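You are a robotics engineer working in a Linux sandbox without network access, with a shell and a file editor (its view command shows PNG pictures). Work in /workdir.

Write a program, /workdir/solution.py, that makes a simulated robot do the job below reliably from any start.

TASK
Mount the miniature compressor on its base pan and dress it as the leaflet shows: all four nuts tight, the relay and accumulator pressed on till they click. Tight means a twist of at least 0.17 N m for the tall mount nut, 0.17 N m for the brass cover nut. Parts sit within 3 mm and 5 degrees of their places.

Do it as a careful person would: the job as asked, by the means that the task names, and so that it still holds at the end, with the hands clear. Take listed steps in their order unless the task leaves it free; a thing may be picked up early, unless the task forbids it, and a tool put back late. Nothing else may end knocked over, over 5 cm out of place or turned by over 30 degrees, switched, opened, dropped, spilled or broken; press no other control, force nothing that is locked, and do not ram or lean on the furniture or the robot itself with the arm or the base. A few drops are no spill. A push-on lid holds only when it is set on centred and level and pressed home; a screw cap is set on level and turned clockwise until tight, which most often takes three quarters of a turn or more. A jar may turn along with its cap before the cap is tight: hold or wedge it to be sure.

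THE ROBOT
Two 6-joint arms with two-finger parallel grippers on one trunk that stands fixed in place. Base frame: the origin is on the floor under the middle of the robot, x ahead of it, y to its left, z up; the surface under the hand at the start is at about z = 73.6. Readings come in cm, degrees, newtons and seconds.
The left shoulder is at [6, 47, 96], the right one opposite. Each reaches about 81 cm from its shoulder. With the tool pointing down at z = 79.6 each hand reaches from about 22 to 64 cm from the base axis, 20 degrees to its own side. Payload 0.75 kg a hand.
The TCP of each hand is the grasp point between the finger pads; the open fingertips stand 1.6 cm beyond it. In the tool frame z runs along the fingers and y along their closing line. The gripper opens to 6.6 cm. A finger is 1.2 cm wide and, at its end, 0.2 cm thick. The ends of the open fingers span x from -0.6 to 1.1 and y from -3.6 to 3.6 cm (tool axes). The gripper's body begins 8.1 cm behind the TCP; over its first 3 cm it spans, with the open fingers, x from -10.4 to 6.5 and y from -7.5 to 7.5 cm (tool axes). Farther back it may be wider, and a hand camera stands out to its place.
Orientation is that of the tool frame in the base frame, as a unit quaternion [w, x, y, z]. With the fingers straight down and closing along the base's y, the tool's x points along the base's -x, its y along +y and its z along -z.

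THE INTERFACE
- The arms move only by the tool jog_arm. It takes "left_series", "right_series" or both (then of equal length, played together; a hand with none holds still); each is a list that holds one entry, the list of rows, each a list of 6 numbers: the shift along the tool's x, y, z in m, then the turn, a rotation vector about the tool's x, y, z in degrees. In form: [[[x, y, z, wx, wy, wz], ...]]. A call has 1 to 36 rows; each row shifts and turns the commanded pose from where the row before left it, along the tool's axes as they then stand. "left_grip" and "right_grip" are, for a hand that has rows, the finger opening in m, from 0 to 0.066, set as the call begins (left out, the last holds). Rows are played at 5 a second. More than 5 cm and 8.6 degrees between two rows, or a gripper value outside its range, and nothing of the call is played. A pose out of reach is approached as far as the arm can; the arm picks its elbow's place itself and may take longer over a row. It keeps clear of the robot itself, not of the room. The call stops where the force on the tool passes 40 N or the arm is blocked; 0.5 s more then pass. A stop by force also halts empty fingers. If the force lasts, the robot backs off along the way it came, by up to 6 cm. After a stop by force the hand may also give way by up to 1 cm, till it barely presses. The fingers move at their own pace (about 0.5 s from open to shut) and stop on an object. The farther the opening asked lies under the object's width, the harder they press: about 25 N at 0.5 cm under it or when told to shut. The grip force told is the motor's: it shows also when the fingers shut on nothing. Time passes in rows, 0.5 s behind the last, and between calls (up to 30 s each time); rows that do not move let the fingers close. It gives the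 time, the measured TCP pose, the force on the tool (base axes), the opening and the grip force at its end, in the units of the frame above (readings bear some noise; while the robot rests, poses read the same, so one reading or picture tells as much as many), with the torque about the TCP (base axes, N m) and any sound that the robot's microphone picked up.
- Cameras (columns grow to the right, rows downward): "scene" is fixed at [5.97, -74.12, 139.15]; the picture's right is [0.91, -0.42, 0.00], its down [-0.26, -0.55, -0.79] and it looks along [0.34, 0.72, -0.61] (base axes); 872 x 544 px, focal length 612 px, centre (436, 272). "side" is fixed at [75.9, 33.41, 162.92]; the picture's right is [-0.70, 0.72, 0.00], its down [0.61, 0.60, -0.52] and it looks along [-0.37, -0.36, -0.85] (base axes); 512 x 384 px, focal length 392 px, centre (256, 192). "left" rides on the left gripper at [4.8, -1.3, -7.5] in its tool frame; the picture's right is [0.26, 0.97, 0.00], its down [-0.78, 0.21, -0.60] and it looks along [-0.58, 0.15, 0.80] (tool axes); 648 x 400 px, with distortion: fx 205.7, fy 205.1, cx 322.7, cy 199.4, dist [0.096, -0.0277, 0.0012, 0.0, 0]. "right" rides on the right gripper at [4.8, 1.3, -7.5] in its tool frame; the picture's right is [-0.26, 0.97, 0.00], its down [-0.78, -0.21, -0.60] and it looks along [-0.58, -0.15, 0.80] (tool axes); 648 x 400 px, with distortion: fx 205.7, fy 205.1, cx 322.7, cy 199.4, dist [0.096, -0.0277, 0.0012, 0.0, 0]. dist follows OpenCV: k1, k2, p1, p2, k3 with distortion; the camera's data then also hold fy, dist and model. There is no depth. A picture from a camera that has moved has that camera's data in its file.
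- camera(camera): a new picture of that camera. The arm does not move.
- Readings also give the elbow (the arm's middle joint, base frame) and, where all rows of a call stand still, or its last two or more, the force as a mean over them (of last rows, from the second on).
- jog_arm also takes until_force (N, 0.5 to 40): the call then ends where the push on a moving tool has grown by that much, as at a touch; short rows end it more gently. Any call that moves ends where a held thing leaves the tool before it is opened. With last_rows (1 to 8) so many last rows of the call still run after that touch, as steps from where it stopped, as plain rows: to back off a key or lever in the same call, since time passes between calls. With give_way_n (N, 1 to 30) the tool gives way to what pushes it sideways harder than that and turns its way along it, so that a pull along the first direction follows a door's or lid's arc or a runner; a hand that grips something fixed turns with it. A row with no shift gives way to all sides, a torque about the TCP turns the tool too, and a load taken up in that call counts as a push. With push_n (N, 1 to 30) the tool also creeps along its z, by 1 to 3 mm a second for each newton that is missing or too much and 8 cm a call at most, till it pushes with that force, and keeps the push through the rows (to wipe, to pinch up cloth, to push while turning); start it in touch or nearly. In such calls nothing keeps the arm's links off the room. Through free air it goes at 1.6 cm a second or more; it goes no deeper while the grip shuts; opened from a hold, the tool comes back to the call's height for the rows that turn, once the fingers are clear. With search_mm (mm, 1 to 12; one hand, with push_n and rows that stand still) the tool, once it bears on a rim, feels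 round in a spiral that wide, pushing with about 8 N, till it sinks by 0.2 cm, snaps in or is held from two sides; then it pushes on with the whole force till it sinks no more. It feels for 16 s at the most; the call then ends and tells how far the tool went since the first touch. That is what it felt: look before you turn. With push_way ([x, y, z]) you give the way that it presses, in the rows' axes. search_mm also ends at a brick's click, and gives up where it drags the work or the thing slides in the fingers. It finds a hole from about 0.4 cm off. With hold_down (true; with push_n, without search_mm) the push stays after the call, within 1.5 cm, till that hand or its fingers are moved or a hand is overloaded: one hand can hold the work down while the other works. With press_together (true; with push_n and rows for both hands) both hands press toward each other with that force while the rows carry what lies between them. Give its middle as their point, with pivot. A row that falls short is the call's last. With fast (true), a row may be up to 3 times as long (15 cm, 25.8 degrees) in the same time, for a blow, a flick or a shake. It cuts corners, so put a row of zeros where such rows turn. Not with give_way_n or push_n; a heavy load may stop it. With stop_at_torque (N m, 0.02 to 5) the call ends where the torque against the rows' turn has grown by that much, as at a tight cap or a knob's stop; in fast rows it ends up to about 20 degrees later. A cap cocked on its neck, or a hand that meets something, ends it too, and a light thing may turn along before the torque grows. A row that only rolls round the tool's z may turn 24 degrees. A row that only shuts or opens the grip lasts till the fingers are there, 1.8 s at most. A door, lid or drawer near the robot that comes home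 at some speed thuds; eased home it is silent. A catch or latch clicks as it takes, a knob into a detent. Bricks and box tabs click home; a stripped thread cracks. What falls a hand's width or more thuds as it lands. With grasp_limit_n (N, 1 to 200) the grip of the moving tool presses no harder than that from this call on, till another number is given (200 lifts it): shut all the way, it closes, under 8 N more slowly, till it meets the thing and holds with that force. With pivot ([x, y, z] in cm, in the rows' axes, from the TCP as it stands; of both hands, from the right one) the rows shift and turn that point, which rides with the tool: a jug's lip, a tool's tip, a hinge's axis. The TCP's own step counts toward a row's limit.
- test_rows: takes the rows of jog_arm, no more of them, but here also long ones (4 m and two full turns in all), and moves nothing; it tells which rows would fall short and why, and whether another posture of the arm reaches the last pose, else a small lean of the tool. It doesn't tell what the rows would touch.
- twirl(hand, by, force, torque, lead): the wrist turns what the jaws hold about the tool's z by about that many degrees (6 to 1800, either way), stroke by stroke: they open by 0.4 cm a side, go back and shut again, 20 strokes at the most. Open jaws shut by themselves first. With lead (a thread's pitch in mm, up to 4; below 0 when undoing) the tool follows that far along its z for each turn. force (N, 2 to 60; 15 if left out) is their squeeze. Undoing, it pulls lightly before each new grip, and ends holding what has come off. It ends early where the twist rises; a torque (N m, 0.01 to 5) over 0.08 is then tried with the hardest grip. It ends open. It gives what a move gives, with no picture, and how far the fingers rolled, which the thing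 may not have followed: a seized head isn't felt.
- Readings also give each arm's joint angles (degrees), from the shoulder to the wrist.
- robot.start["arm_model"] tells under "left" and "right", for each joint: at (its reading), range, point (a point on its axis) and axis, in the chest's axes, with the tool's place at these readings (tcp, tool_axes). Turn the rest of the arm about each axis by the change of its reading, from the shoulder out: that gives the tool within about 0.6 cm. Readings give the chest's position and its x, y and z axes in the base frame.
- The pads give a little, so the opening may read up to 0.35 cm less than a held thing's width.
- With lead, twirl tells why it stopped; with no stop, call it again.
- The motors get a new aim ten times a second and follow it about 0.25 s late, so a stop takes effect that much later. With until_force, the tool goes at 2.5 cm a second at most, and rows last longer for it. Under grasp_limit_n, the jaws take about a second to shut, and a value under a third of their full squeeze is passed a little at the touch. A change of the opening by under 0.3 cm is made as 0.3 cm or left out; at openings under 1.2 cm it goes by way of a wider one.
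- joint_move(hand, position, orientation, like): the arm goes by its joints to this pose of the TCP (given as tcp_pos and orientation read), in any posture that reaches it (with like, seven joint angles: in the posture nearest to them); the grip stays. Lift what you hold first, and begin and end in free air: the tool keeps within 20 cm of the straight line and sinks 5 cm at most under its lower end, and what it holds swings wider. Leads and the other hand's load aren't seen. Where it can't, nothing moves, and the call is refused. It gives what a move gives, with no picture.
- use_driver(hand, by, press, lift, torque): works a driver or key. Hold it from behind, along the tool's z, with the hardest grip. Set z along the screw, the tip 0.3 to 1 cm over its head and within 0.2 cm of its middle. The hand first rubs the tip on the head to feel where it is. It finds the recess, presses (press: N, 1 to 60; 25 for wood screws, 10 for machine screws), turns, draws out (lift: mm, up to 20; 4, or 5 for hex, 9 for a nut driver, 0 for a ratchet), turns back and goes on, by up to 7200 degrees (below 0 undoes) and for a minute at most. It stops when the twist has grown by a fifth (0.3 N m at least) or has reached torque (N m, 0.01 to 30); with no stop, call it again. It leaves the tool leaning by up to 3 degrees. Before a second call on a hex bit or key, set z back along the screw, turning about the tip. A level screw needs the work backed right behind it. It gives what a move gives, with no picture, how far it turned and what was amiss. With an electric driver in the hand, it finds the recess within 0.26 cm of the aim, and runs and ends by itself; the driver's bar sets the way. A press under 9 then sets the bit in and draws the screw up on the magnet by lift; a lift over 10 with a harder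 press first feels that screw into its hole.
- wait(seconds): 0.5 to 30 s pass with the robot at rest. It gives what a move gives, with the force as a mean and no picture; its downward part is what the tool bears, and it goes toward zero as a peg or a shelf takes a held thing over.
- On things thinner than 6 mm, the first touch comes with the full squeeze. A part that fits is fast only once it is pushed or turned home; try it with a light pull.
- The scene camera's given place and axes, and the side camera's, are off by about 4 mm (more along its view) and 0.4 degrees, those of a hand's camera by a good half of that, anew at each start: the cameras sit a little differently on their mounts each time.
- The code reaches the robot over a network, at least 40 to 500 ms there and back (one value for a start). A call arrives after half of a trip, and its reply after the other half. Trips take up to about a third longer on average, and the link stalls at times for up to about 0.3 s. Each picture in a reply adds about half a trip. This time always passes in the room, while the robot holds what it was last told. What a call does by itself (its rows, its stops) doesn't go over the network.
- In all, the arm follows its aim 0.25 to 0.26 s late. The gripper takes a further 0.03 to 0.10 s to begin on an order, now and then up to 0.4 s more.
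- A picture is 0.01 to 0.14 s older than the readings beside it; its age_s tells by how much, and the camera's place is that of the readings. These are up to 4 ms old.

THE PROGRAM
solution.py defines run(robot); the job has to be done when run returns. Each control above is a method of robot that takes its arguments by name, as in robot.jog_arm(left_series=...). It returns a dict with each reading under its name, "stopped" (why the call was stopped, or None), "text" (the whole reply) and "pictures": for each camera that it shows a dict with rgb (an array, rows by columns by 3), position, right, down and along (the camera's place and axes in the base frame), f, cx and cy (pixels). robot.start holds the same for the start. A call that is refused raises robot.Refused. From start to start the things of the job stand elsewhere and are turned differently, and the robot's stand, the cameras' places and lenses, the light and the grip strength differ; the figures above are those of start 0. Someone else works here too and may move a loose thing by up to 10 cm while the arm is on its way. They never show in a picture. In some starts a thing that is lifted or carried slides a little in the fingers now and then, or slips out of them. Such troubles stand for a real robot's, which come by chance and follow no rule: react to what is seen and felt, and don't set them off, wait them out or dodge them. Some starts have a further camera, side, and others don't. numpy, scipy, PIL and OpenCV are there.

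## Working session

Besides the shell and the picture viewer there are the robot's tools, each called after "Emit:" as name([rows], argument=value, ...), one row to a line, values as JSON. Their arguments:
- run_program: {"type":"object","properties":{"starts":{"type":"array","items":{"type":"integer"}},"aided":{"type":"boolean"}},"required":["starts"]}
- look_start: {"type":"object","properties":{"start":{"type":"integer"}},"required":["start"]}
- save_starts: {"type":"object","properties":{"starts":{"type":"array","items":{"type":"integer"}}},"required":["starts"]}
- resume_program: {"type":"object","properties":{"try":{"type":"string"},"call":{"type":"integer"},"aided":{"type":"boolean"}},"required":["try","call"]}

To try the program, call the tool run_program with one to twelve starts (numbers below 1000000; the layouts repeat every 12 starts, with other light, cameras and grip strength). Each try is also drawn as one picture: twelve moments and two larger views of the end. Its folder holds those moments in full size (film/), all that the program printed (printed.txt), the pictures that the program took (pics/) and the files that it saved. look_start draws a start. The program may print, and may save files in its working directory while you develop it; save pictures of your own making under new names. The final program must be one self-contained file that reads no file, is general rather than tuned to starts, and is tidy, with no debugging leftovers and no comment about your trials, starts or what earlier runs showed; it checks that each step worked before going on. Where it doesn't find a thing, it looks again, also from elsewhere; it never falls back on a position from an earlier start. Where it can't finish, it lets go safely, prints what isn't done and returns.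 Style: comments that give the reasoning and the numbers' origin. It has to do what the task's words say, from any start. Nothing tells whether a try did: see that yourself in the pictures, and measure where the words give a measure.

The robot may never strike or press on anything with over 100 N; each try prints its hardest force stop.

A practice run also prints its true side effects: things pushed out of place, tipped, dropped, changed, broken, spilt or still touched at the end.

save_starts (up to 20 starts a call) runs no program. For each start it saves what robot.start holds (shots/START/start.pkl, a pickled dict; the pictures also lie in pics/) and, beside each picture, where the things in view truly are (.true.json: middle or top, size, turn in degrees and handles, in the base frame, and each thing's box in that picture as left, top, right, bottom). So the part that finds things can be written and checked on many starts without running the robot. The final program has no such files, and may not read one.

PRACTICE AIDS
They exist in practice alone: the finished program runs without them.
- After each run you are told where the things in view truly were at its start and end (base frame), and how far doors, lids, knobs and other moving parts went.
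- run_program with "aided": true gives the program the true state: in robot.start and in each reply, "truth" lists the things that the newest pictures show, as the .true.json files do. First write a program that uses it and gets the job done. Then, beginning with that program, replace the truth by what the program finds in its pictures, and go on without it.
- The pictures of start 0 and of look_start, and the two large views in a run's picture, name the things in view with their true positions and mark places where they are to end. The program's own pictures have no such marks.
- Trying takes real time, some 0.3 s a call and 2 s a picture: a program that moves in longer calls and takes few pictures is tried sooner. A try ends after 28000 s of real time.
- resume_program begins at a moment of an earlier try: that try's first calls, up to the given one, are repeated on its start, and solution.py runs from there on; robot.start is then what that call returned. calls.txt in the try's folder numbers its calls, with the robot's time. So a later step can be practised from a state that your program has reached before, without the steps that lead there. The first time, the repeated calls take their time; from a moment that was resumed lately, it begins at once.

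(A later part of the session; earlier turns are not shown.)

```bash
cd /workdir && cat src/60* src/65*
```

```text
# ---------------------------------------------------------------------------------------------
# What is known of the room, and where a hand has space in it.
# ---------------------------------------------------------------------------------------------

# The front of the beam on which the arms stand, as test_rows shows it, with 1 cm to spare.
BEAM = np.array(slab([18.7], np.arange(-54, 54.1, 1.2), (75, 78, 81, 84.5)) + slab([16], np.arange(-54, 54.1, 2), [84.5]))


class Room:
    def __init__(self):
        self.board, self.pan, self.parts = None, None, []
        self.clutter = np.zeros((0, 3))    # points on the leaflet and on whatever else stands around
        self.workplace = None              # the pose at which the pan is to be worked on
        self.lane = np.zeros((0, 3))       # points over which the compressor is to be slid
        self.barred = []                   # tool poses on the way to which a hand has met something

    @property
    def holder(self):
        """Points round the post that is fixed to the board."""
        return apply(self.board.T, ring(1.3, 0, 8, HOLDER))

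    def things(self, without=()):
        return [thing for thing in (self.board, self.pan, *self.parts) if thing and thing not in without]

    def loose(self, kind=None):
        return [part for part in self.parts if not part.parent and kind in (None, part.kind)]

    def move(self, thing, T):
        """Note a thing's new pose, and with it that of all that is mounted on it."""
        for part in self.parts:
            if part.parent is thing:
                self.move(part, T @ inverse(thing.T) @ part.T)
        thing.T = T

    def leeway(self, points, workplace, margin=3.0):
        """How far points lie outside the pan's way to a workplace, with 1 cm to spare for its
        swerving and a margin round the workplace, where the unit would be in the gripper's way."""
        gaps = []
        for share in np.linspace(0, 1, 9):
            own = apply(inverse(between(self.pan.T, workplace, share)), points)[..., :2]
            gaps.append(np.linalg.norm(np.maximum(np.abs(own) - PAN_HALF, 0), axis=-1) - (margin if share == 1 else 1))
        return np.min(gaps, axis=0)

    def over_pan(self, points):
        return (np.abs(apply(inverse(self.pan.T), points)[..., :2]) < PAN_HALF).all(-1)

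    def ground(self, points):
        """The height under these points of the pan's floor, the board or the table."""
        own = apply(inverse(self.board.T), points)
        above = -BOARD_THICKNESS * (np.abs(own[..., :2]) > BOARD_HALF).any(-1)
        return np.asarray(points)[..., 2] - own[..., 2] + np.where(self.over_pan(points), PAN_FLOOR, above)

    def taken(self, point, margin):
        """Whether a known thing fills the place."""
        return (np.linalg.norm((self.clutter - point)[:, :2], axis=1).min(initial=9) < 1.2
                or any((solid.faces @ [*apply(inverse(thing.T), point), 1]).max() < margin
                       for thing in self.things() for solid in thing.shape.solids))

    def sights(self, views, thing, centre=None, radius=None):
        centre = thing.at if centre is None else centre
        radius = radius or np.linalg.norm(thing.shape.skin, axis=1).max()
        return [Sight(view, centre, radius, self.things([thing])) for view in views]


class Space:
    """The free space for a hand, as the room stands now."""

    def __init__(self, room, without=()):
        self.room = room
        self.points = np.vstack([BEAM, room.clutter] + [apply(thing.T, thing.shape.skin) for thing in room.things(without)])

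    def clearance(self, T, opening, load=()):
        """The least distance from everything of the hand and of further solids in the tool frame."""
        solids, own = [*gripper(opening), *load], apply(inverse(T), self.points)
        corners = apply(T, np.vstack([solid.corners for solid in solids]))
        firsts = np.cumsum([0] + [len(solid.corners) for solid in solids])
        heights = corners[:, 2] - self.room.ground(corners)
        # Plain things such as cloth give no spots, so over the rest of the table the hand's body keeps 4 cm higher.
        body = slice(firsts[2], firsts[6])
        places = apply(inverse(self.room.board.T), corners[body])[:, :2]
        heights[body] -= 4 * ((np.abs(places) > BOARD_HALF + 3).any(1) & (places[:, 0] > -BOARD_HALF[0] - 3))
        gaps = np.minimum(distances(solids, own[(np.abs(own - [-2, 0, -6]) < [16, 13, 20]).all(1)]),
                          np.minimum.reduceat(heights, firsts[:-1]))
        gaps[2:6] -= 0.3    # the body is known less well than the fingers
        return gaps.min()


def strain(arm, T):
    """How awkward a tool pose is for an arm: 0 well inside the joints' ranges, infinite out of reach."""
    true, q = arm.chain.solve(inverse(arm.base) @ T), arm.joints_for(T)
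    true[4] = q[4]    # the robot plans its rows by the readings, so the wrist has to be bent in these
    if (true < JOINT_LOW).any() or (true > JOINT_HIGH).any():
        return math.inf
    slack = np.minimum(q - JOINT_LOW, JOINT_HIGH - q)
    return float((np.clip(1 - slack / 20, 0, 1) ** 2).sum()) + 0.3 * (q[5] / 170) ** 2 + (q[3] / 120) ** 2


def opening_for(kind, hold, slack=1.4):
    return min(FULLY_OPEN, kind.width(hold) + slack)


def backed_off(tool, distance):
    """The tool drawn back along its fingers and a little upward."""
    return shifted(tool, distance * unit(UP - 2 * tool[:3, 2]))


class Stance:
    """A pose of a part, with the best tool pose and its cost for each arm and each hold. The
    tool must also reach the pose that is rise cm higher, and have room to back off. passing tells
    that the part may not stay here."""

    def __init__(self, kind, T, space, arms, rise=2.0, most_lean=56, slack=1.4, extra_cost=lambda arm, tool: 0,
                 passing=False):
        if len(kind.spins) > 1 and abs(T[2, 2]) < 0.99:
            level = unit(np.cross(UP, T[:3, 2]))
            T = pose(np.column_stack([np.cross(level, T[:3, 2]), level, T[:3, 2]]), T[:3, 3])
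        self.kind, self.T, self.space, self.arms, self.passing = kind, T, space, arms, passing
        self.rise, self.most_lean, self.slack, self.extra_cost = rise, most_lean, slack, extra_cost

    def best_tool(self, arm, hold, leniency=0.0):
        """(cost, tool pose) for one way of holding the part. A part that is already in the hand
        is never held quite as planned, so the tool may then lean by leniency degrees more, and use
        up the few millimetres of reach and of clearance that a plan keeps in reserve."""
        if len(self.kind.spins) > 1 and abs(hold[1, 2]) < 0.7:
            hold = hold @ pose(rot_z(heading(hold[1]) - 90))
        options = []
        for tool in self.T @ np.array(self.kind.spins) @ inverse(hold):
            lean = math.degrees(math.acos(max(-1.0, min(1.0, -tool[2, 2]))))
            # The fingers close nearly level, or one of them would meet the ground first.
            if lean <= self.most_lean + leniency and abs(tool[2, 1]) < 0.45:
                cost = strain(arm, tool)
                if cost < math.inf:
                    reserve = 0 if leniency else 0.8 * tool[:3, 2] * [1, 1, 0]
                    cost = max(strain(arm, shifted(tool, rise * UP + reserve)) for rise in (0, self.rise)) + self.extra_cost(arm, tool)
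                    cost += 0.6 * arm.overreach(tool) if self.kind is COMPRESSOR else 0
                    cost += 5 * sum(norm((tool - T)[:3, 3]) < 2 and norm(rotvec(inverse(T) @ tool)) < 15 for T in self.space.room.barred)
                    options.append((cost + (lean / 50) ** 2 + 2 * abs(tool[2, 1]), tool))
        best, opening = (math.inf, None), opening_for(self.kind, hold, self.slack)
        for cost, tool in sorted(options, key=lambda option: option[0]):
            if cost >= best[0]:
                break
            gap = self.space.clearance(tool, opening, gripper(min(opening, self.kind.width(hold)))[:2])
            cost += 8 * max(0.0, 0.4 - gap) if gap > (-0.2 if leniency else 0.05) else math.inf
            if cost < best[0] and self.space.clearance(backed_off(tool, 0.6 * self.kind.standoff), opening) > min(gap, 0) - 0.1:
                best = cost, tool
        return best

    def costs(self):
        return np.array([[self.best_tool(arm, hold)[0] for hold in self.kind.holds] for arm in self.arms])


def cheapest_route(start, goals, stops):
    """The first leg (arm, hold, stance) of the cheapest way from start to one of the goals,
    setting the part down and taking it anew at any of the stops. None if there is none."""
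    def leg(a, b):
        costs = a.costs + b.costs
        arm, hold = np.unravel_index(costs.argmin(), costs.shape)
        return 1.5 + costs.min(), (a.arms[arm], a.kind.holds[hold], b)

    to_go = dict.fromkeys(goals, 0.0)
    for _ in range(3):
        for stop in stops:
            if stop not in goals:
                to_go[stop] = min(leg(stop, other)[0] + rest for other, rest in to_go.items())
    cost, first = min(((leg(start, other)[0] + rest, leg(start, other)[1]) for other, rest in to_go.items()),
                      key=lambda option: option[0], default=(math.inf, None))
    return first if cost < math.inf else None


# ---------------------------------------------------------------------------------------------
# Finding the kit in calibrated views.
# ---------------------------------------------------------------------------------------------

def plane_grid(T, half_x, half_y, step):
    """Points in the xy plane of T, as an array with x along its rows and y along its columns."""
    x, y = np.meshgrid(np.arange(-half_x, half_x + step / 2, step), np.arange(-half_y, half_y + step / 2, step))
    return apply(T, np.dstack([x, y, 0 * x]))


def seen_colours(view, points):
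    """The colours that a view has at a grid of points; NaN where it does not show them."""
    uv = view.project(points).astype(np.float32)
    shown = cv2.remap(view.free_mask(), uv, None, cv2.INTER_NEAREST)
    return np.where(shown[..., None], view.colours(uv), np.float32("nan"))


def middle_layer(layers):
    """The median over the layers that are not NaN."""
    layers = np.sort(layers, axis=0)
    return np.take_along_axis(layers, (~np.isnan(layers)).sum(0, keepdims=True) // 2, axis=0)[0]


def find_rectangles(views, T, half_area, half, yaws):
    """Poses, in the xy plane of T, of rectangles that stand out in the same way on all their sides, the
    clearest first. The median of all views laid on that plane is a picture from straight above."""
    step = 0.4
    points = plane_grid(T, *half_area, step)
    picture = np.log(middle_layer([seen_colours(view, points) for view in views]) + 10)
    picture -= 0.7 * picture.mean(2, keepdims=True)    # shadows change brightness more than hue
    size, sides = picture.shape[1::-1], np.round(np.divide(half, step)).astype(int)
    found = []
    for yaw in yaws:
        turn = cv2.getRotationMatrix2D((size[0] / 2, size[1] / 2), yaw, 1)
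        turned = cv2.warpAffine(picture, turn, size, borderValue=[math.nan] * 3)
        steps = []
        for axis, along in ((1, 0), (0, 1)):
            slope = cv2.GaussianBlur(np.nan_to_num(np.gradient(turned, axis=axis)), (0, 0), 1)
            slope /= np.linalg.norm(slope, axis=2, keepdims=True) + 0.03
            slope = ndimage.uniform_filter1d(slope, 2 * sides[axis], axis=along, mode="constant")
            steps += [side * np.roll(slope, side * sides[along], axis) for side in (-1, 1)]
        agreeing = (np.array(steps) * unit(sum(steps))).sum(3)
        score = agreeing.mean(0) + agreeing.min(0)
        for row, column in np.argwhere((score == ndimage.maximum_filter(score, 15)) & (score > 0.6 * score.max())):
            middle = cv2.invertAffineTransform(turn) @ [column, row, 1] * step - half_area
            found.append((score[row, column], T @ pose(rot_z(yaw), [*middle, 0])))
    while found:
        best = max(found, key=lambda option: option[0])[1]
        yield best
        found = [option for option in found if norm((option[1] - best)[:3, 3]) > 2.5 or angle(option[1][:3, 0], best[:3, 0]) > 7]


def find_board(views, spots):
    """The kit board. Most spots at table height lie on the kit, about 1.3 cm above the board."""
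    heights = spots[(spots[:, 2] > 55) & (spots[:, 2] < 90), 2]
    height = heights[(np.abs(heights - heights[:, None]) < 1.5).sum(0).argmax()] - 1.3
    sights = [Sight(view, None, None, []) for view in views]
    for T in itertools.islice(find_rectangles(views, pose(None, [52, 0, height]), (44, 66), BOARD_HALF, np.arange(-36, 37, 1.5)), 8):
        fits = [Fit(BOARD, shifted(T, rise * UP), sights).search((1.2, 1.2, 0), 0.3).refine([1, 1, 1, 0.3, 0.3, 2], 0.5)
                .refine([1, 1, 1, 0.3, 0.3, 2], 0.25) for rise in (-1.2, -0.3, 0.6)]
        fit = max(fits, key=lambda fit: fit.support)
        log("board", height, fit.T[:3, 3], heading(fit.T[:3, 0]), fit.T[:3, 2] * 57, *[f.support for f in fits])
        if fit.support > 1.4:
            return Thing(BOARD, fit.T)
    raise Trouble("the kit board was not found")


def find_pan(room, views):
    """The base pan, by the nearly square patch of bright floor that its coil leaves free."""
    sights = [Sight(view, None, None, []) for view in views]
    for T in itertools.islice(find_rectangles(views, room.board.T @ pose(None, PAN_RIM * UP), (28, 40), (9.2, 10), range(-90, 90, 3)), 6):
        fits = [Fit(PAN, T @ pose(rot_z(yaw)) @ pose(None, [0, 1.5, -PAN_RIM]), sights).search((1.2, 1.2, 0), 0.3)
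                .refine(SLIDING, 0.4).refine(SLIDING, 0.2) for yaw in (0, 90, 180, 270)]
        fit = max(fits, key=lambda fit: fit.support)
        log("pan", apply(inverse(room.board.T), fit.T[:3, 3]), heading(fit.T[:3, 0]), *[f.support for f in fits])
        if fit.support > 1.4:
            return Thing(PAN, fit.T)
    raise Trouble("the base pan was not found")


def find_blobs(room, views):
    """(place, tint) of whatever differs from its surroundings on all sides, on and round the
    board, the clearest first. A tint is brightness, redness and blueness against the board's."""
    step, layers = 0.3, []
    points = plane_grid(room.board.T, *(BOARD_HALF + 15), step)[:, 30:]    # the table ends 5 cm before the board
    bare = np.abs(room.ground(points) - points[..., 2]) < 0.1
    points[..., 2] = ndimage.gaussian_filter(room.ground(points), 3) + 1.1
    for view in views:
        layer = np.log(seen_colours(view, points) + 8)
        sample = layer[bare & ~np.isnan(layer[..., 0])]
        if len(sample) > 1500:
            layers.append(layer - np.percentile(sample, 60, axis=0).astype(np.float32))
    red, green, blue = cv2.split(cv2.GaussianBlur(np.nan_to_num(middle_layer(layers)), (0, 0), 0.7))
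    tints = np.dstack([(red + green + blue) / 3, red - green, blue - green])
    middles = cv2.medianBlur(tints, 5)
    found = []
    for radii in (range(3, 8), range(6, 14)):
        contrast = np.min([np.max([np.linalg.norm((np.roll(tints, np.round(r * way[:2]).astype(int), (0, 1)) - middles)
                                                  * np.float32([1, 2.5, 2.5]), axis=2) for r in radii], axis=0)
                           for way in ring(1, 0, 12)], axis=0)
        contrast = cv2.GaussianBlur(contrast, (0, 0), radii[0] / 2)
        peaks = np.argwhere((contrast == ndimage.maximum_filter(contrast, 7)) & (contrast > 0.04))
        found += [(contrast[i, j], points[i, j], middles[i, j]) for i, j in peaks]
    blobs = []
    for _, place, tint in sorted(found, key=lambda blob: -blob[0]):
        if all(norm(place - other) > 1.2 for other, _ in blobs):
            blobs.append((place, tint))
    return blobs


# For each kind: how many the kit has, its usual tint, and how far the tint strays with the light.
KIT = {COMPRESSOR: (1, (-1.3, 0.03, 0.04), (1.1, 0.35, 0.2)),
       BUSH: (3, (-0.7, 0.71, -0.09), (0.6, 0.3, 0.2)),
       RELAY: (1, (-0.5, -0.35, 0.57), (0.6, 0.3, 0.25)),
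       BRASS_NUT: (1, (-0.35, 0.08, -0.5), (0.8, 0.2, 0.4)),
       ACCUMULATOR: (1, (-1.2, -0.05, 0.11), (0.8, 0.12, 0.12)),
       MOUNT: (3, (-1.3, -0.04, 0.11), (0.8, 0.12, 0.12)),
       TALL_NUT: (3, (-0.4, -0.05, 0.03), (0.8, 0.1, 0.16)),
       COVER: (1, (-0.6, -0.05, 0.09), (0.9, 0.1, 0.14)),
       PROTECTOR: (1, (-0.1, -0.01, 0.0), (0.6, 0.08, 0.12))}
# These are alike in size and tint, so that from afar one may be taken for another.
PALE_KINDS = (TALL_NUT, BRASS_NUT, PROTECTOR)


def rests(room, kind, place, reach, yaw_step):
    """The ways in which a part may rest near a place: on an end, on its side, or tipped over the
    board's edge."""
    board, poses, flips = room.board.T, [], (0,) if kind.rubber else (0, 180)
    around = room.ground(place + ring(reach + 0.3, 0))
    for level in [around.mean()] if np.ptp(around) < 0.4 else [around.min(), around.max()]:
        under = pose(board[:3, :3], [*place[:2], level])
        poses += [under @ pose(rot_x(flip), -kind.foot) for flip in flips]
        poses += [under @ pose(rot_z(yaw) @ rot_y(90), kind.radius * UP) for yaw in range(0, 360, yaw_step)]
    own = apply(inverse(board), place)
    for axis in np.flatnonzero(np.abs(np.abs(own[:2]) - BOARD_HALF - kind.radius / 2) < kind.radius / 2 + reach):
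        tilt = math.asin(BOARD_THICKNESS / (1.45 * kind.radius))
        R = board[:3, :3] @ rot(np.cross(UP, np.eye(3)[axis]) * math.copysign(math.degrees(tilt), own[axis]))
        rise = kind.radius * math.sin(tilt) - kind.foot[2] * math.cos(tilt) - BOARD_THICKNESS - own[2]
        poses += [pose(R @ rot_x(flip), place + rise * UP) for flip in flips]
    return poses


def fit_part(room, kind, place, reach, sights):
    """The best fit of a part, however it rests, within reach of a place."""
    def refined(fits):
        fits = sorted(fits, key=lambda fit: -fit.gain)[:4]
        return max((fit.refine(LOOSE, 0.2) for fit in fits), key=lambda fit: fit.gain)

    best = refined(Fit(kind.shape, T, sights).search((reach, reach, 0), max(0.18, reach / 6))
                   for T in rests(room, kind, place, reach, 24))
    if not kind.rubber:
        best = refined(Fit(kind.shape, best.T @ pose(rot_x(flip)), sights).search((0.1, 0.1, 0.6), 0.1, best.T[:3, :3])
                       for flip in (0, 180))
    return best.refine(LOOSE, 0.15)


def tell_ends_apart(fit):
    """The protector's ends hardly differ in outline, but its metal base is 15 % bluer than its body.
    Standing, it is upright unless that shows at its top."""
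    def blueness(z):
        points, colours = apply(fit.T, ring(PROTECTOR.radius, z, 24)), []
        for sight in fit.sights:
            facing = (unit(points - points.mean(0)) * unit(sight.view.eye - points)).sum(1) > 0.4
            colours += list(sight.view.colours(sight.view.project(points)[None])[0, facing & sight.shows(points)])
        return np.median([math.log((blue + 8) / (red + 8)) for red, _, blue in colours]) if len(colours) > 4 else math.nan

    if fit.T[2, 2] < -0.5:
        fit.T = fit.T @ pose(rot_x(180))
    if blueness(0.8) - blueness(0) > 0.07:
        fit.T = fit.T @ pose(rot_x(180))
    fit.refine(LOOSE, 0.15)


def fit_compressor(core):
    """How the compressor is turned: the feet tell it but for thirds of a turn, the socket which."""
    fit = max((Fit(COMPRESSOR.shape, core.T @ pose(rot_z(yaw)), core.sights[:5]).search((0, 0, 0), 0.4)
               for yaw in range(0, 360, 5)), key=lambda fit: fit.gain)
    return max((Fit(COMPRESSOR.shape, fit.T @ pose(rot_z(yaw)), core.sights).refine([0.3, 0.3, 0.3, 2, 2, 4], 0.3)
                for yaw in (0, 120, 240)), key=lambda fit: fit.gain)


def nearest_sights(room, kind, place, views, part=None):
    """The nearest views that would show a part at a place."""
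    sights = room.sights(sorted(views, key=lambda view: norm(view.eye - place))[:13], part, place, 2 * kind.radius + 2)
    return [sight for sight in sights if sight.shows(place + ring(kind.radius, 0.5, 6)).sum() >= 4][:6]


def recognise(room, kind, place, views):
    """The best fit of a kind of part near a blob. A quick search comes first and rules most
    blobs out."""
    sights = nearest_sights(room, kind, place, views)
    reach, shape = 1.3 * kind.radius, CORE if kind is COMPRESSOR else kind.shape
    poses = [T for T in rests(room, kind, place, reach, 72) if T[2, 2] > (0.8 if kind.radius > 2 else -0.5)]
    fit = max((Fit(shape, T, sights[:3]).search((reach, reach, 0), max(0.28, reach / 8)) for T in poses),
              key=lambda fit: fit.gain)
    fit = Fit(shape, fit.T, sights).refine(LOOSE, 0.35)
    if fit.support < 0.22:
        return fit
    return fit_compressor(fit) if kind is COMPRESSOR else fit_part(room, kind, fit.T[:3, 3], 0.7, sights)


def find_parts(room, views, refuted=()):
    """Add to the room the parts of the kit that it lacks. A clear fit is taken at once, a faint
    one only if no blob gives a better one and a closer look has not yet refuted it."""
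    blobs = find_blobs(room, views)
    for kind, (count, usual, stray) in KIT.items():
        faint = []

        def lacking():
            return count - sum(part.kind is kind for part in room.parts)

        def add(fit):
            if lacking() and not room.taken(apply(fit.T, kind.middle), 0.4):
                room.parts.append(Thing(kind.shape, fit.T, kind))
                log("found", kind.name, apply(inverse(room.board.T), fit.T[:3, 3]), angle(fit.T[:3, 2], UP), fit.gain, fit.support, len(fit.sights), "tried", len(faint), max([0.0] + [f.support for f in faint if norm(f.T[:3, 3] - fit.T[:3, 3]) > 2]))

        for place, tint in blobs:
            if lacking() and (np.abs(tint - usual) < stray).all() and not room.taken(place, 0.2):
                fit = recognise(room, kind, place, views)
                if fit.support > 0.5 and fit.gain > 20 and len(fit.sights) >= 4:
                    add(fit)
                elif len(fit.sights) >= 2:
                    faint.append(fit)
        for fit in sorted(faint, key=lambda fit: -fit.gain):
            if fit.support > (0.15 if refuted else 0.25) and all(norm(fit.T[:3, 3] - place) > 1.5 for place in refuted):
                add(fit)


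def find_clutter(room, spots):
    """Points on what stands round the board: clusters of spots, and the whole sheet of the
    leaflet, taken as the plane that holds the most spots behind the board."""
    own = apply(inverse(room.board.T), spots)
    own = own[(own[:, 2] > 0.5) & (np.abs(own) < [70, 80, 45]).all(1) & (np.abs(own[:, :2]) > BOARD_HALF + [5, 8]).any(1)
              & (own[:, 0] > -BOARD_HALF[0])]
    points = [own[spatial.cKDTree(own).query(own, 3)[0][:, 2] < 3]]
    behind, sheet = own[(own[:, 0] > BOARD_HALF[0]) & (np.abs(own[:, 1]) < BOARD_HALF[1])], []
    for a, b, c in np.random.default_rng(0).choice(behind, (200, 3)) if len(behind) else []:
        normal = unit(np.cross(b - a, c - a))
        near = behind[np.abs((behind - a) @ normal) < 0.5]
        if abs(normal[0]) > 0.5 and len(near) > len(sheet):
            sheet = near
    if len(sheet) >= 12:
        normal = np.linalg.svd(sheet - sheet.mean(0), full_matrices=False)[2][2]
        level = unit(np.cross(UP, normal))
        frame = pose(np.column_stack([level, np.cross(normal, level), normal]), sheet.mean(0))
        low, high = np.percentile(apply(inverse(frame), sheet), [1, 99], axis=0)
        # The print ends up to 4 cm short of the sheet's edges.
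        points.append(plane_grid(frame @ pose(None, (low + high) / 2), *((high - low)[:2] / 2 + 4), 1.5).reshape(-1, 3))
        log("leaflet", len(sheet), len(behind), len(points[0]), normal, points[1].min(0), points[1].max(0))
    return apply(room.board.T, np.vstack(points))
```

```bash
cd /workdir && cat src/70*
```

```text
# ---------------------------------------------------------------------------------------------
# Going about the room, looking at things, taking them and setting them down.
# ---------------------------------------------------------------------------------------------

# Joint angles that hold a hand high and to its own side, out of the other's way.
PARK = np.array([-10.0, -15.0, 100.0, 0.0, 95.0, 0.0])
# Joint angles from which a hand's camera overlooks the table from 20 cm or more above it. Every
# joint varies among them, so that the calibration can tell the joints' errors apart.
OUTLOOKS = np.array([[25, -10, 105, 0, 80, 20], [15, -5, 115, 22, 48, 65], [45, 19, 71, -15, 100, 124],
                     [45, 16, 88, 20, 52, 75], [55, 28, 52, -8, 108, 45], [58, 27, 74, -32, 88, 15],
                     [26, 18, 79, 18, 95, -55], [52, 14, 80, -15, 62, -75], [55, 10, 104, -45, 66, -105],
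                     [35, -15, 122, 5, 40, -145]], float)
# The least support of a fit that is believed. A wrong pose seldom gets more from near.
BELIEVED = 0.33


def joint_line(a, b):
    """Rows from one posture to another, at about 15 cm a second."""
    count = math.ceil(np.abs((b - a) / [3.0, 3.0, 4.0, 5.0, 5.0, 7.0]).max())
    return [a + share * (b - a) for share in eased(count)]


class Hands:
    def __init__(self, robot):
        self.robot, self.room = robot, Room()
        self.arms = [Arm(robot, hand) for hand in HANDS]
        self.stock_taken = True    # false once something has fallen or may have been pushed

    def other(self, arm):
        return self.arms[arm is self.arms[0]]

    def nearer_arm(self, place):
        return min(self.arms, key=lambda arm: norm(place - arm.chain.shoulder))

    # Going about

    def way_to(self, arm, goal):
        """Joint readings along the lowest arch to the goal that keeps clear of everything. Low,
        because a part may slip from the fingers. Its ends may be close to things; the clearance
        has to grow with the distance from them."""
        space = Space(self.room, [arm.held])
        load = [solid.at(arm.hold) for solid in arm.held.shape.solids] if arm.held else []
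        ends = [arm.tool, arm.tool_at(goal)]
        gaps = [space.clearance(end, arm.opening, load) for end in ends]

        def lack(q):
            T = arm.tool_at(q)
            needs = [0.7 * gap - 0.1 + 0.2 * norm((T - end)[:2, 3]) + 0.01 * norm(rotvec(inverse(end) @ T))
                     for end, gap in zip(ends, gaps)]
            gap = space.clearance(T, arm.opening, load)
            return min(1.5 + arm.weight / 10, *needs) - gap if gap > min(0.3, *gaps) - 0.2 else math.inf

        def line(a, b):
            return joint_line(a, b) if np.abs(b - a).max() > 0.3 else []

        def raised(end, height, slant):
            way = UP + slant * unit((arm.chain.shoulder - end[:3, 3]) * [1, 1, 0])
            return np.clip(arm.joints_for(shifted(end, way * max(0.0, height - end[2, 3]))), JOINT_LOW - 3, JOINT_HIGH + 3)

        narrow = []
        for slants, lift in itertools.product(((0, 0), (0, 0.6), (0.6, 0), (0.6, 0.6)), (0, 2, 4, 7, 10, 14, 19, 25)):
            up, down = (raised(end, lift + min(ends[0][2, 3], ends[1][2, 3]), slant) for end, slant in zip(ends, slants))
            rising, way = line(arm.q, up), line(up, down) + line(down, goal)
            narrow.append((max(map(lack, rising * bool(slants[0]) + way), default=0), rising + way or [goal]))
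            if narrow[-1][0] <= 0:
                break
        lacking, way = min(narrow, key=lambda option: option[0])
        if lacking == math.inf:
            self.room.barred.append(ends[1])
            raise Trouble("there is no free way for the %s hand" % arm.hand)
        return way

    def go(self, arm, way, **options):
        arm.follow(way, **options)
        if arm.stopped:
            arm.lift(4)
            self.stock_taken = False
            raise Trouble("the %s hand was stopped on its way" % arm.hand)

    def park(self, arm):
        if np.abs(arm.q - PARK).max() > 5:
            self.go(arm, self.way_to(arm, PARK))

    def travel(self, arm, T):
        self.park(self.other(arm))
        self.go(arm, self.way_to(arm, np.clip(arm.joints_for(T), JOINT_LOW - 4, JOINT_HIGH + 3)))

    # Looking

    def survey(self):
        """Pictures of the whole table, from one hand after the other. Both begin and end parked."""
        views = []
        for arm in self.arms:
            for outlook in OUTLOOKS:
                self.go(arm, joint_line(arm.q, outlook) + [outlook] * 2, opening=FULLY_OPEN)
                views.append(arm.look())
            self.go(arm, joint_line(arm.q, PARK))
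        return views

    def explore(self):
        """Calibrate the arms and find everything."""
        for arm in self.arms:
            arm.restate(PARK)
        room, views = Room(), self.survey()
        features = [Features(view) for view in views]
        for gate in (8, 1, 0.4):
            spots = calibrate(self.arms, features, gate)
        room.board = find_board(views, spots)
        room.pan = find_pan(room, views)
        room.clutter = find_clutter(room, spots)
        find_parts(room, views)
        self.room = room

    def take_stock(self):
        """Look over the table again, and find anew whatever is no longer in its place. Returns the views."""
        room = self.room
        for arm in self.arms:
            self.park(arm)
        views = self.survey()
        fit = self.refit(room.pan, views, [1, 1, 0.05, 0.1, 0.1, 3], 1.5)
        room.move(room.pan, (fit if fit.support > BELIEVED else find_pan(room, views)).T)
        for part in room.loose():
            if Fit(part.shape, part.T, nearest_sights(room, part.kind, part.at, views, part)).refine(LOOSE).support < BELIEVED:
                room.parts.remove(part)
        find_parts(room, views)
        self.stock_taken = True
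        return views

    def viewpoints(self, arm, centre, distance, subject):
        """(strain, tool pose, line of sight) for poses from which this hand's camera sees centre."""
        space, options = Space(self.room), []
        screens = [solid.at(thing.T) for thing in self.room.things([subject]) for solid in thing.shape.solids]
        outward = rot_z(heading(centre - arm.chain.shoulder))
        for lean, roll, off_axis in itertools.product((0, 25, 50), range(-135, 136, 45), (5, 30)):
            R = outward @ rot_y(180 - lean) @ rot_z(roll)
            sight = R @ rot_y(-off_axis)[:, 2]
            eye = centre - distance * sight
            tool = pose(R, eye - R @ arm.mount[:3, 3])
            cost = strain(arm, tool)
            if (cost < math.inf and sight[2] < -0.45 and space.clearance(tool, FULLY_OPEN) > 1.5
                    and not (subject and hidden((centre - subject.kind.radius * sight)[None], eye, screens, 0.0)[0])):
                options.append((cost, tool, sight))
        return options

    def look_round(self, centre, subject=None, count=3, distance=15.0, arm=None):
        """Pictures of a place from sides as different as the hand can reach."""
        arm = arm or self.nearer_arm(centre)
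        options = []
        for farther in (0, 2, 5, 9, 16):
            options += self.viewpoints(arm, centre, distance + farther, subject)
            # Lines of sight that scatter by 0.25 radians give the depth well enough.
            if len(options) >= count + 2 and (farther > 5 or norm(np.std([option[2] for option in options], axis=0)) > 0.25):
                break
        chosen = max(itertools.combinations(options[::1 + len(options) // 22], min(count, len(options))),
                     key=lambda group: min((norm(a[2] - b[2]) for a, b in itertools.combinations(group, 2)), default=0)
                     - 0.05 * sum(option[0] for option in group))
        tools, views = [option[1] for option in chosen], []
        while tools:
            tools.sort(key=lambda tool: -np.abs(arm.joints_for(tool) - arm.q).sum())
            self.travel(arm, tools.pop())
            if arm.opening < FULLY_OPEN - 0.3:
                arm.set_opening(FULLY_OPEN)
            views.append(arm.look())
        return views

    def refit(self, thing, views, spread, reach=0.45, axes=np.eye(3)):
        """A thing's fit near where it is thought to be. Other edges may mimic its own, so a fit
        farther off has to be clearly the better one."""
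        sights = self.room.sights(views, thing)
        fit = Fit(thing.shape, thing.T, sights).refine(spread, 0.15, axes)
        moved = Fit(thing.shape, thing.T, sights).search(np.minimum(reach, 2 * np.array(spread[:3])), 0.15, axes)
        distance = norm(moved.T[:3, 3] - thing.at)
        if distance and moved.refine(spread, max(0.15, reach / 4), axes).support > fit.support + 0.07 * distance / reach:
            fit = moved
        log("  refit", thing.kind.name if thing.kind else "pan", (fit.T[:3, 3] - thing.at) @ axes, rotvec(fit.T[:3, :3] @ thing.T[:3, :3].T) @ axes, fit.support, fit.count, snap(fit))
        return fit

    def inspect(self, part):
        """Look at a loose part from near, to know just how it rests. Returns whether it is there."""
        kind, place = part.kind, apply(part.T, part.kind.middle)
        views = self.look_round(place, part, 4, min(21, 11.5 + 1.5 * kind.span))
        sights = self.room.sights(views, part)
        if kind is COMPRESSOR:
            fit = fit_compressor(Fit(CORE, part.T, sights).search((0.9, 0.9, 0), 0.3).refine(LOOSE))
        else:
            fit = max(fit_part(self.room, kind, place, 0.9, sights), Fit(part.shape, part.T, sights).refine(LOOSE),
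                      key=lambda fit: fit.gain)
        log("INSPECT", kind.name, fit.T[:3, 3], fit.T[:3, 3] - part.at, angle(fit.T[:3, 2], UP), fit.support, fit.gain, snap(fit), keep(self, part, views), truth(self, kind, fit.T[:3, 3]))
        # Chrome mirrors the board and shows few of its edges, so they are counted rather than their share.
        if fit.gain < 11 or (kind in PALE_KINDS and fit.support < 0.5 and any(
                fit_part(self.room, rival, place, 0.9, sights).support > fit.support + 0.1 for rival in PALE_KINDS)):
            return False
        if kind is PROTECTOR:
            tell_ends_apart(fit)
        # What stands nearly flat stands quite flat.
        flat = self.room.board.axis * np.sign(fit.T[2, 2])
        part.T = pose(swing(fit.T[:3, 2], flat) @ fit.T[:3, :3], fit.T[:3, 3]) if angle(fit.T[:3, 2], flat) < 7 else fit.T
        return True

    def locate(self, kind, part=None):
        """A loose part of a kind, seen from near: the given one, unless it is gone."""
        views, refuted = None, []
        for _ in range(8):
            part = part or min(self.room.loose(kind), key=lambda part: norm(part.at - self.room.pan.at), default=None)
            if part and self.inspect(part):
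                return part
            if part:
                self.room.parts.remove(part)
            if not views:
                views = self.take_stock()
            elif part:
                refuted.append(part.at)
                find_parts(self.room, views, refuted)
            else:
                break
            part = None
        raise Trouble("no loose %s was found" % kind.name)

    def has_lost(self, arm):
        arm.pause(6)
        return arm.opening < 0.5

    def check_grip(self, arm):
        # The pads give by 1 to 2 mm.
        if abs(arm.opening + 0.15 - arm.held.kind.width(arm.hold)) > 0.45:
            raise Trouble("the %s is not in the fingers" % arm.held.kind.name)

    def check_hold(self, arm):
        """See how the part sits in the fingers, since it may slide at any time. Returns the view."""
        self.check_grip(arm)
        part, view = arm.held, arm.look()
        part.T = view.tool @ arm.hold
        fit = self.refit(part, [view], [0.3, 0.05, 0.3, 2, 8, 2], 0.6, view.tool[:3, :3])
        if fit.support < BELIEVED:
            raise Trouble("the %s does not sit in the fingers as it should" % part.kind.name)
        # One picture misjudges the part's distance by up to 2 mm and its tilt by up to 5 degrees.
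        # So while nothing has slid, these are kept as the part was taken.
        sight, shift = unit(part.at - view.eye), fit.T[:3, 3] - part.at
        slid = norm(np.cross(shift, sight)) > 0.15 or angle(fit.T[:3, 2], part.axis) > 6
        if not slid:
            arm.depth_error = shift @ sight
        part.T = pose((fit if slid or part.kind is COMPRESSOR else part).T[:3, :3], fit.T[:3, 3] - arm.depth_error * sight)
        arm.hold = inverse(view.tool) @ part.T
        log("  hold", slid, part.at, angle(part.axis, UP), truth(self, part.kind, part.at))
        return view

    # Taking and setting down

    def close_in(self, arm, tool, standoff):
        """Bring the open fingers round a thing, correcting once half way in."""
        arm.glide(backed_off(tool, 0.55 * standoff), 0.8)
        if arm.settle(backed_off(tool, 0.55 * standoff), within=0.2, within_height=0.4):
            arm.glide(shifted(tool, 0.1 * UP), 0.5)
            if arm.settle(tool, within=0.1, within_height=0.15):
                log("  take miss", arm.miss(tool))
                return
        arm.glide(backed_off(tool, standoff), 0.8)
        self.room.barred.append(tool)
        raise Trouble("the %s hand does not get to its grip" % arm.hand)

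    def plan_slide(self, arm, part, nearer):
        """(way, the loose parts on it) by which to slide the compressor so much nearer to an arm. Its
        lane is then kept free."""
        room, options = self.room, []
        outline = apply(part.T, part.shape.skin)
        inward = nearer * unit((arm.chain.shoulder - part.at) * [1, 1, 0])

        def meets(lane, points):
            before, passing = (spatial.cKDTree(own[:, :2]).query(points[:, :2])[0].min() for own in (outline, lane))
            return passing < min(1.1, before - 0.1)

        for aslant in range(-40, 41, 10):
            way = rot_z(aslant) @ inward / math.cos(math.radians(aslant))
            lane = np.vstack([outline + share * way for share in np.linspace(0, 1, 12)])
            met = [thing for thing in room.things([part, room.board]) if meets(lane, apply(thing.T, thing.shape.skin))]
            on_board = not nearer or (np.abs(apply(inverse(room.board.T), part.at + way)[:2]) < BOARD_HALF - BODY_RADIUS).all()
            if on_board and not meets(lane, room.holder) and all(thing in room.loose() for thing in met):
                crowding = -min(0, room.leeway(outline + way, room.workplace).min() + 1.5)
                options.append((norm(way) + 10 * len(met) + 20 * crowding, way, met, lane))
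        if not options:
            raise Trouble("the compressor stands too far out to be lifted")
        _, way, met, room.lane = min(options, key=lambda option: option[0])
        return way, met

    def take(self, arm, part, stance, hold):
        kind, tool = part.kind, stance.best_tool(arm, hold)[1]
        grip = inverse(part.T) @ tool
        arm.set_opening(opening_for(kind, hold))
        self.travel(arm, backed_off(tool, kind.standoff))
        fit = self.refit(part, [arm.look()], [0.3, 0.3, 0.03, 0.3, 0.3, 2])
        if fit.support < BELIEVED or norm(fit.T[:3, 3] - part.at) > 0.8:
            raise Trouble("the %s is not where it was" % kind.name)
        slide = self.plan_slide(arm, part, arm.overreach(tool))[0] if kind is COMPRESSOR else np.zeros(3)
        part.T = fit.T
        self.close_in(arm, part.T @ grip, kind.standoff)
        arm.hold, arm.depth_error = inverse(arm.tool) @ part.T, 0.0
        arm.hold[1, 3] = 0.0
        arm.squeeze(8 if kind.rubber else FULL_GRIP)
        if norm(slide) > 0.5:
            arm.glide(shifted(arm.tool, slide + UP), 0.4, shifted(arm.tool, UP), free=False)
            log("  slid", slide, arm.miss(tool), arm.overreach(arm.tool), arm.force)
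        arm.held = part
        arm.lift(2.0)
        self.check_hold(arm)

    def let_go(self, arm, slack=1.4):
        """Open the fingers and draw them back."""
        part, tool = arm.held, arm.tool
        part.T, arm.held = tool @ arm.hold, None
        arm.rest()
        arm.set_opening(min(FULLY_OPEN, arm.opening + 0.15 + slack))
        arm.glide(backed_off(tool, part.kind.standoff), 0.6)

    def set_down(self, arm, stance):
        arm.held.stopovers.append(stance.T)
        tool = stance.best_tool(arm, arm.hold, 10)[1]
        if tool is None:
            raise Trouble("the %s has turned in the fingers" % arm.held.kind.name)
        self.travel(arm, shifted(tool, 2.0 * UP))
        arm.glide(shifted(tool, 0.7 * UP), 0.5)
        height = arm.lower(tool, PAD, 0.05 if arm.held.kind.rubber else -0.3)
        log("  set down", height)
        self.let_go(arm)

    def free_spots(self, part, passing):
        """Places with room round them, on the board or on the table by its left end: some that both
        hands reach, and some near each. A part that is only passing may also stand in the pan, or where
        the pan or the compressor are to go."""
        room, span = self.room, part.kind.span
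        own = np.array(slab(np.arange(-12, 12.1, 1.5), np.arange(-33, 48.1, 1.5), [0]))
        on_board = (np.abs(own[:, :2]) < BOARD_HALF - min(span, 4) - 1).all(1)
        spots = apply(room.board.T, own)
        spots[:, 2] = room.ground(spots)
        points = [room.clutter, room.holder] + [apply(thing.T, thing.shape.skin) for thing in room.things([part, room.board])]
        if not passing and room.loose(COMPRESSOR) not in ([], [part]):
            points.append(room.lane)
        free = spatial.cKDTree(np.vstack(points)[:, :2]).query(spots[:, :2])[0] - span
        if not passing:
            free = np.minimum(free, room.leeway(spots, room.workplace) + 1.2 - span)
        usable = (free > 1.5) & (on_board | (own[:, 1] > BOARD_HALF[1] + span + 3))
        reaches = np.array([np.linalg.norm((spots - arm.chain.shoulder)[:, :2], axis=1) for arm in self.arms])
        chosen = []
        for reach in (reaches.max(0), *reaches):
            # The arms are handiest from 40 to 54 cm before their shoulders.
            worth = np.where(usable, np.minimum(free, 5.0) + 1.5 * on_board - 0.5 * np.maximum(0, np.abs(reach - 47) - 7), -np.inf)
            for _ in range(3):
                for spot in chosen:
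                    worth[np.linalg.norm(spots - spot, axis=1) < 4] = -np.inf
                if worth.max() > -np.inf:
                    chosen.append(spots[worth.argmax()])
        return chosen

    def stops(self, part, lying, passing):
        """Stances in which a part can be set down on its way. The accumulator cannot stand."""
        kind, space = part.kind, Space(self.room, [part])
        if lying:
            rests = [pose(rot_z(yaw) @ rot_y(90), kind.radius * UP) for yaw in range(0, 360, 45) if kind.radius < 2]
        elif kind is COMPRESSOR:
            rests = [pose(rot_z(yaw)) for yaw in range(0, 360, 30)]
        else:
            flips = (0, 180) if part.axis[2] < -0.5 and not kind.rubber else (0,)
            rests = [pose(rot_x(flip), -kind.foot) for flip in flips if kind is not ACCUMULATOR]

        def stop(T):
            # A part that has been here before did not get on from here.
            visits = sum(norm((T - U)[:3, 3]) < 2.5 and angle(T[:3, 2], U[:3, 2]) < 20 for U in part.stopovers)
            # It never lands quite as planned, so more reach is asked than taking it needs.
            return Stance(kind, T, space, self.arms, 3.5, 53, extra_cost=lambda arm, tool: 2 * visits, passing=passing)

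        return [stop(pose(self.room.board.T[:3, :3], spot) @ rest) for spot in self.free_spots(part, passing) for rest in rests]

    def next_leg(self, part, goals=None):
        """(start, arm, hold, end) of the next move toward one of the goals; without goals, toward any
        spot where it can stay. None if there is none. A part is laid on its side, where it may roll,
        only if nothing else will do."""
        start = Stance(part.kind, part.T, Space(self.room, [part]), self.arms)
        stops, lasting = [], []
        for lying, passing in itertools.product((False, True), repeat=2):
            more = self.stops(part, lying, passing)
            stops, lasting = stops + more, lasting + more * (not passing)
            leg = cheapest_route(start, goals or lasting, stops)
            if leg:
                log("LEG", part.kind.name, part.at, leg[0].hand, leg[1][:3, 2], "goal" if leg[2] in (goals or ()) else "stop", leg[2].T[:3, 3], leg[2].T[:3, 2], "cpu", time.process_time())
                return (start, *leg)
        return None

    def open_leg(self, part, goals=None):
        """The next leg. If another part stands in its way, that is moved instead, and None returned."""
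        leg = self.next_leg(part, goals)
        if not leg:
            return self.make_room(part)
        start, arm, hold, _ = leg
        tool = start.best_tool(arm, hold)[1]
        if part.kind is COMPRESSOR:
            for other in self.plan_slide(arm, part, arm.overreach(tool))[1]:
                return self.put_aside(self.locate(other.kind, other))
        return leg

    def put_aside(self, part):
        """Carry a part to where it can stay."""
        for _ in range(5):
            leg = self.open_leg(part)
            if not leg:
                return
            start, arm, hold, stop = leg
            self.take(arm, part, start, hold)
            self.set_down(arm, stop)
            if not stop.passing:
                return
            part = self.locate(part.kind, part)

    def make_room(self, part):
        """Move away the nearest neighbour of a part that the fingers cannot get at."""
        for other in sorted(self.room.loose(), key=lambda other: norm(other.at - part.at) - other.kind.span):
            if other is not part and norm(other.at - part.at) < other.kind.span + part.kind.span + 5 and self.next_leg(other):
                return self.put_aside(self.locate(other.kind, other))
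        raise Trouble("the fingers cannot get at the %s" % part.kind.name)

    def empty_hand(self, arm):
        """After trouble: put down what the hand still holds."""
        part = arm.held
        if part and self.has_lost(arm):
            self.room.parts.remove(part)
            arm.held, self.stock_taken = None, False
            arm.lift(part.kind.standoff)
        elif part:
            def cost(stop):
                own, tool = stop.best_tool(arm, arm.hold, 10)
                return own if tool is None else own + arm.weight * max(0.0, arm.overreach(arm.tool) - arm.overreach(tool))

            for lying, passing in itertools.product((False, True), repeat=2):
                stop = min(self.stops(part, lying, passing), key=cost, default=None)
                if stop and cost(stop) < math.inf:
                    return self.set_down(arm, stop)
            # It cannot rest as it is held, so it is let go just above the board and found again.
            spot = min(self.free_spots(part, False), key=lambda spot: abs(norm(spot - arm.chain.shoulder) - 52))
            tool = pose(rot_z(heading(spot - arm.chain.shoulder)) @ rot_y(180), spot + 2 * UP)
            self.travel(arm, shifted(tool, (part.kind.span + 3) * UP))
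            arm.lower(tool, PAD, -0.4)
            self.let_go(arm)
```

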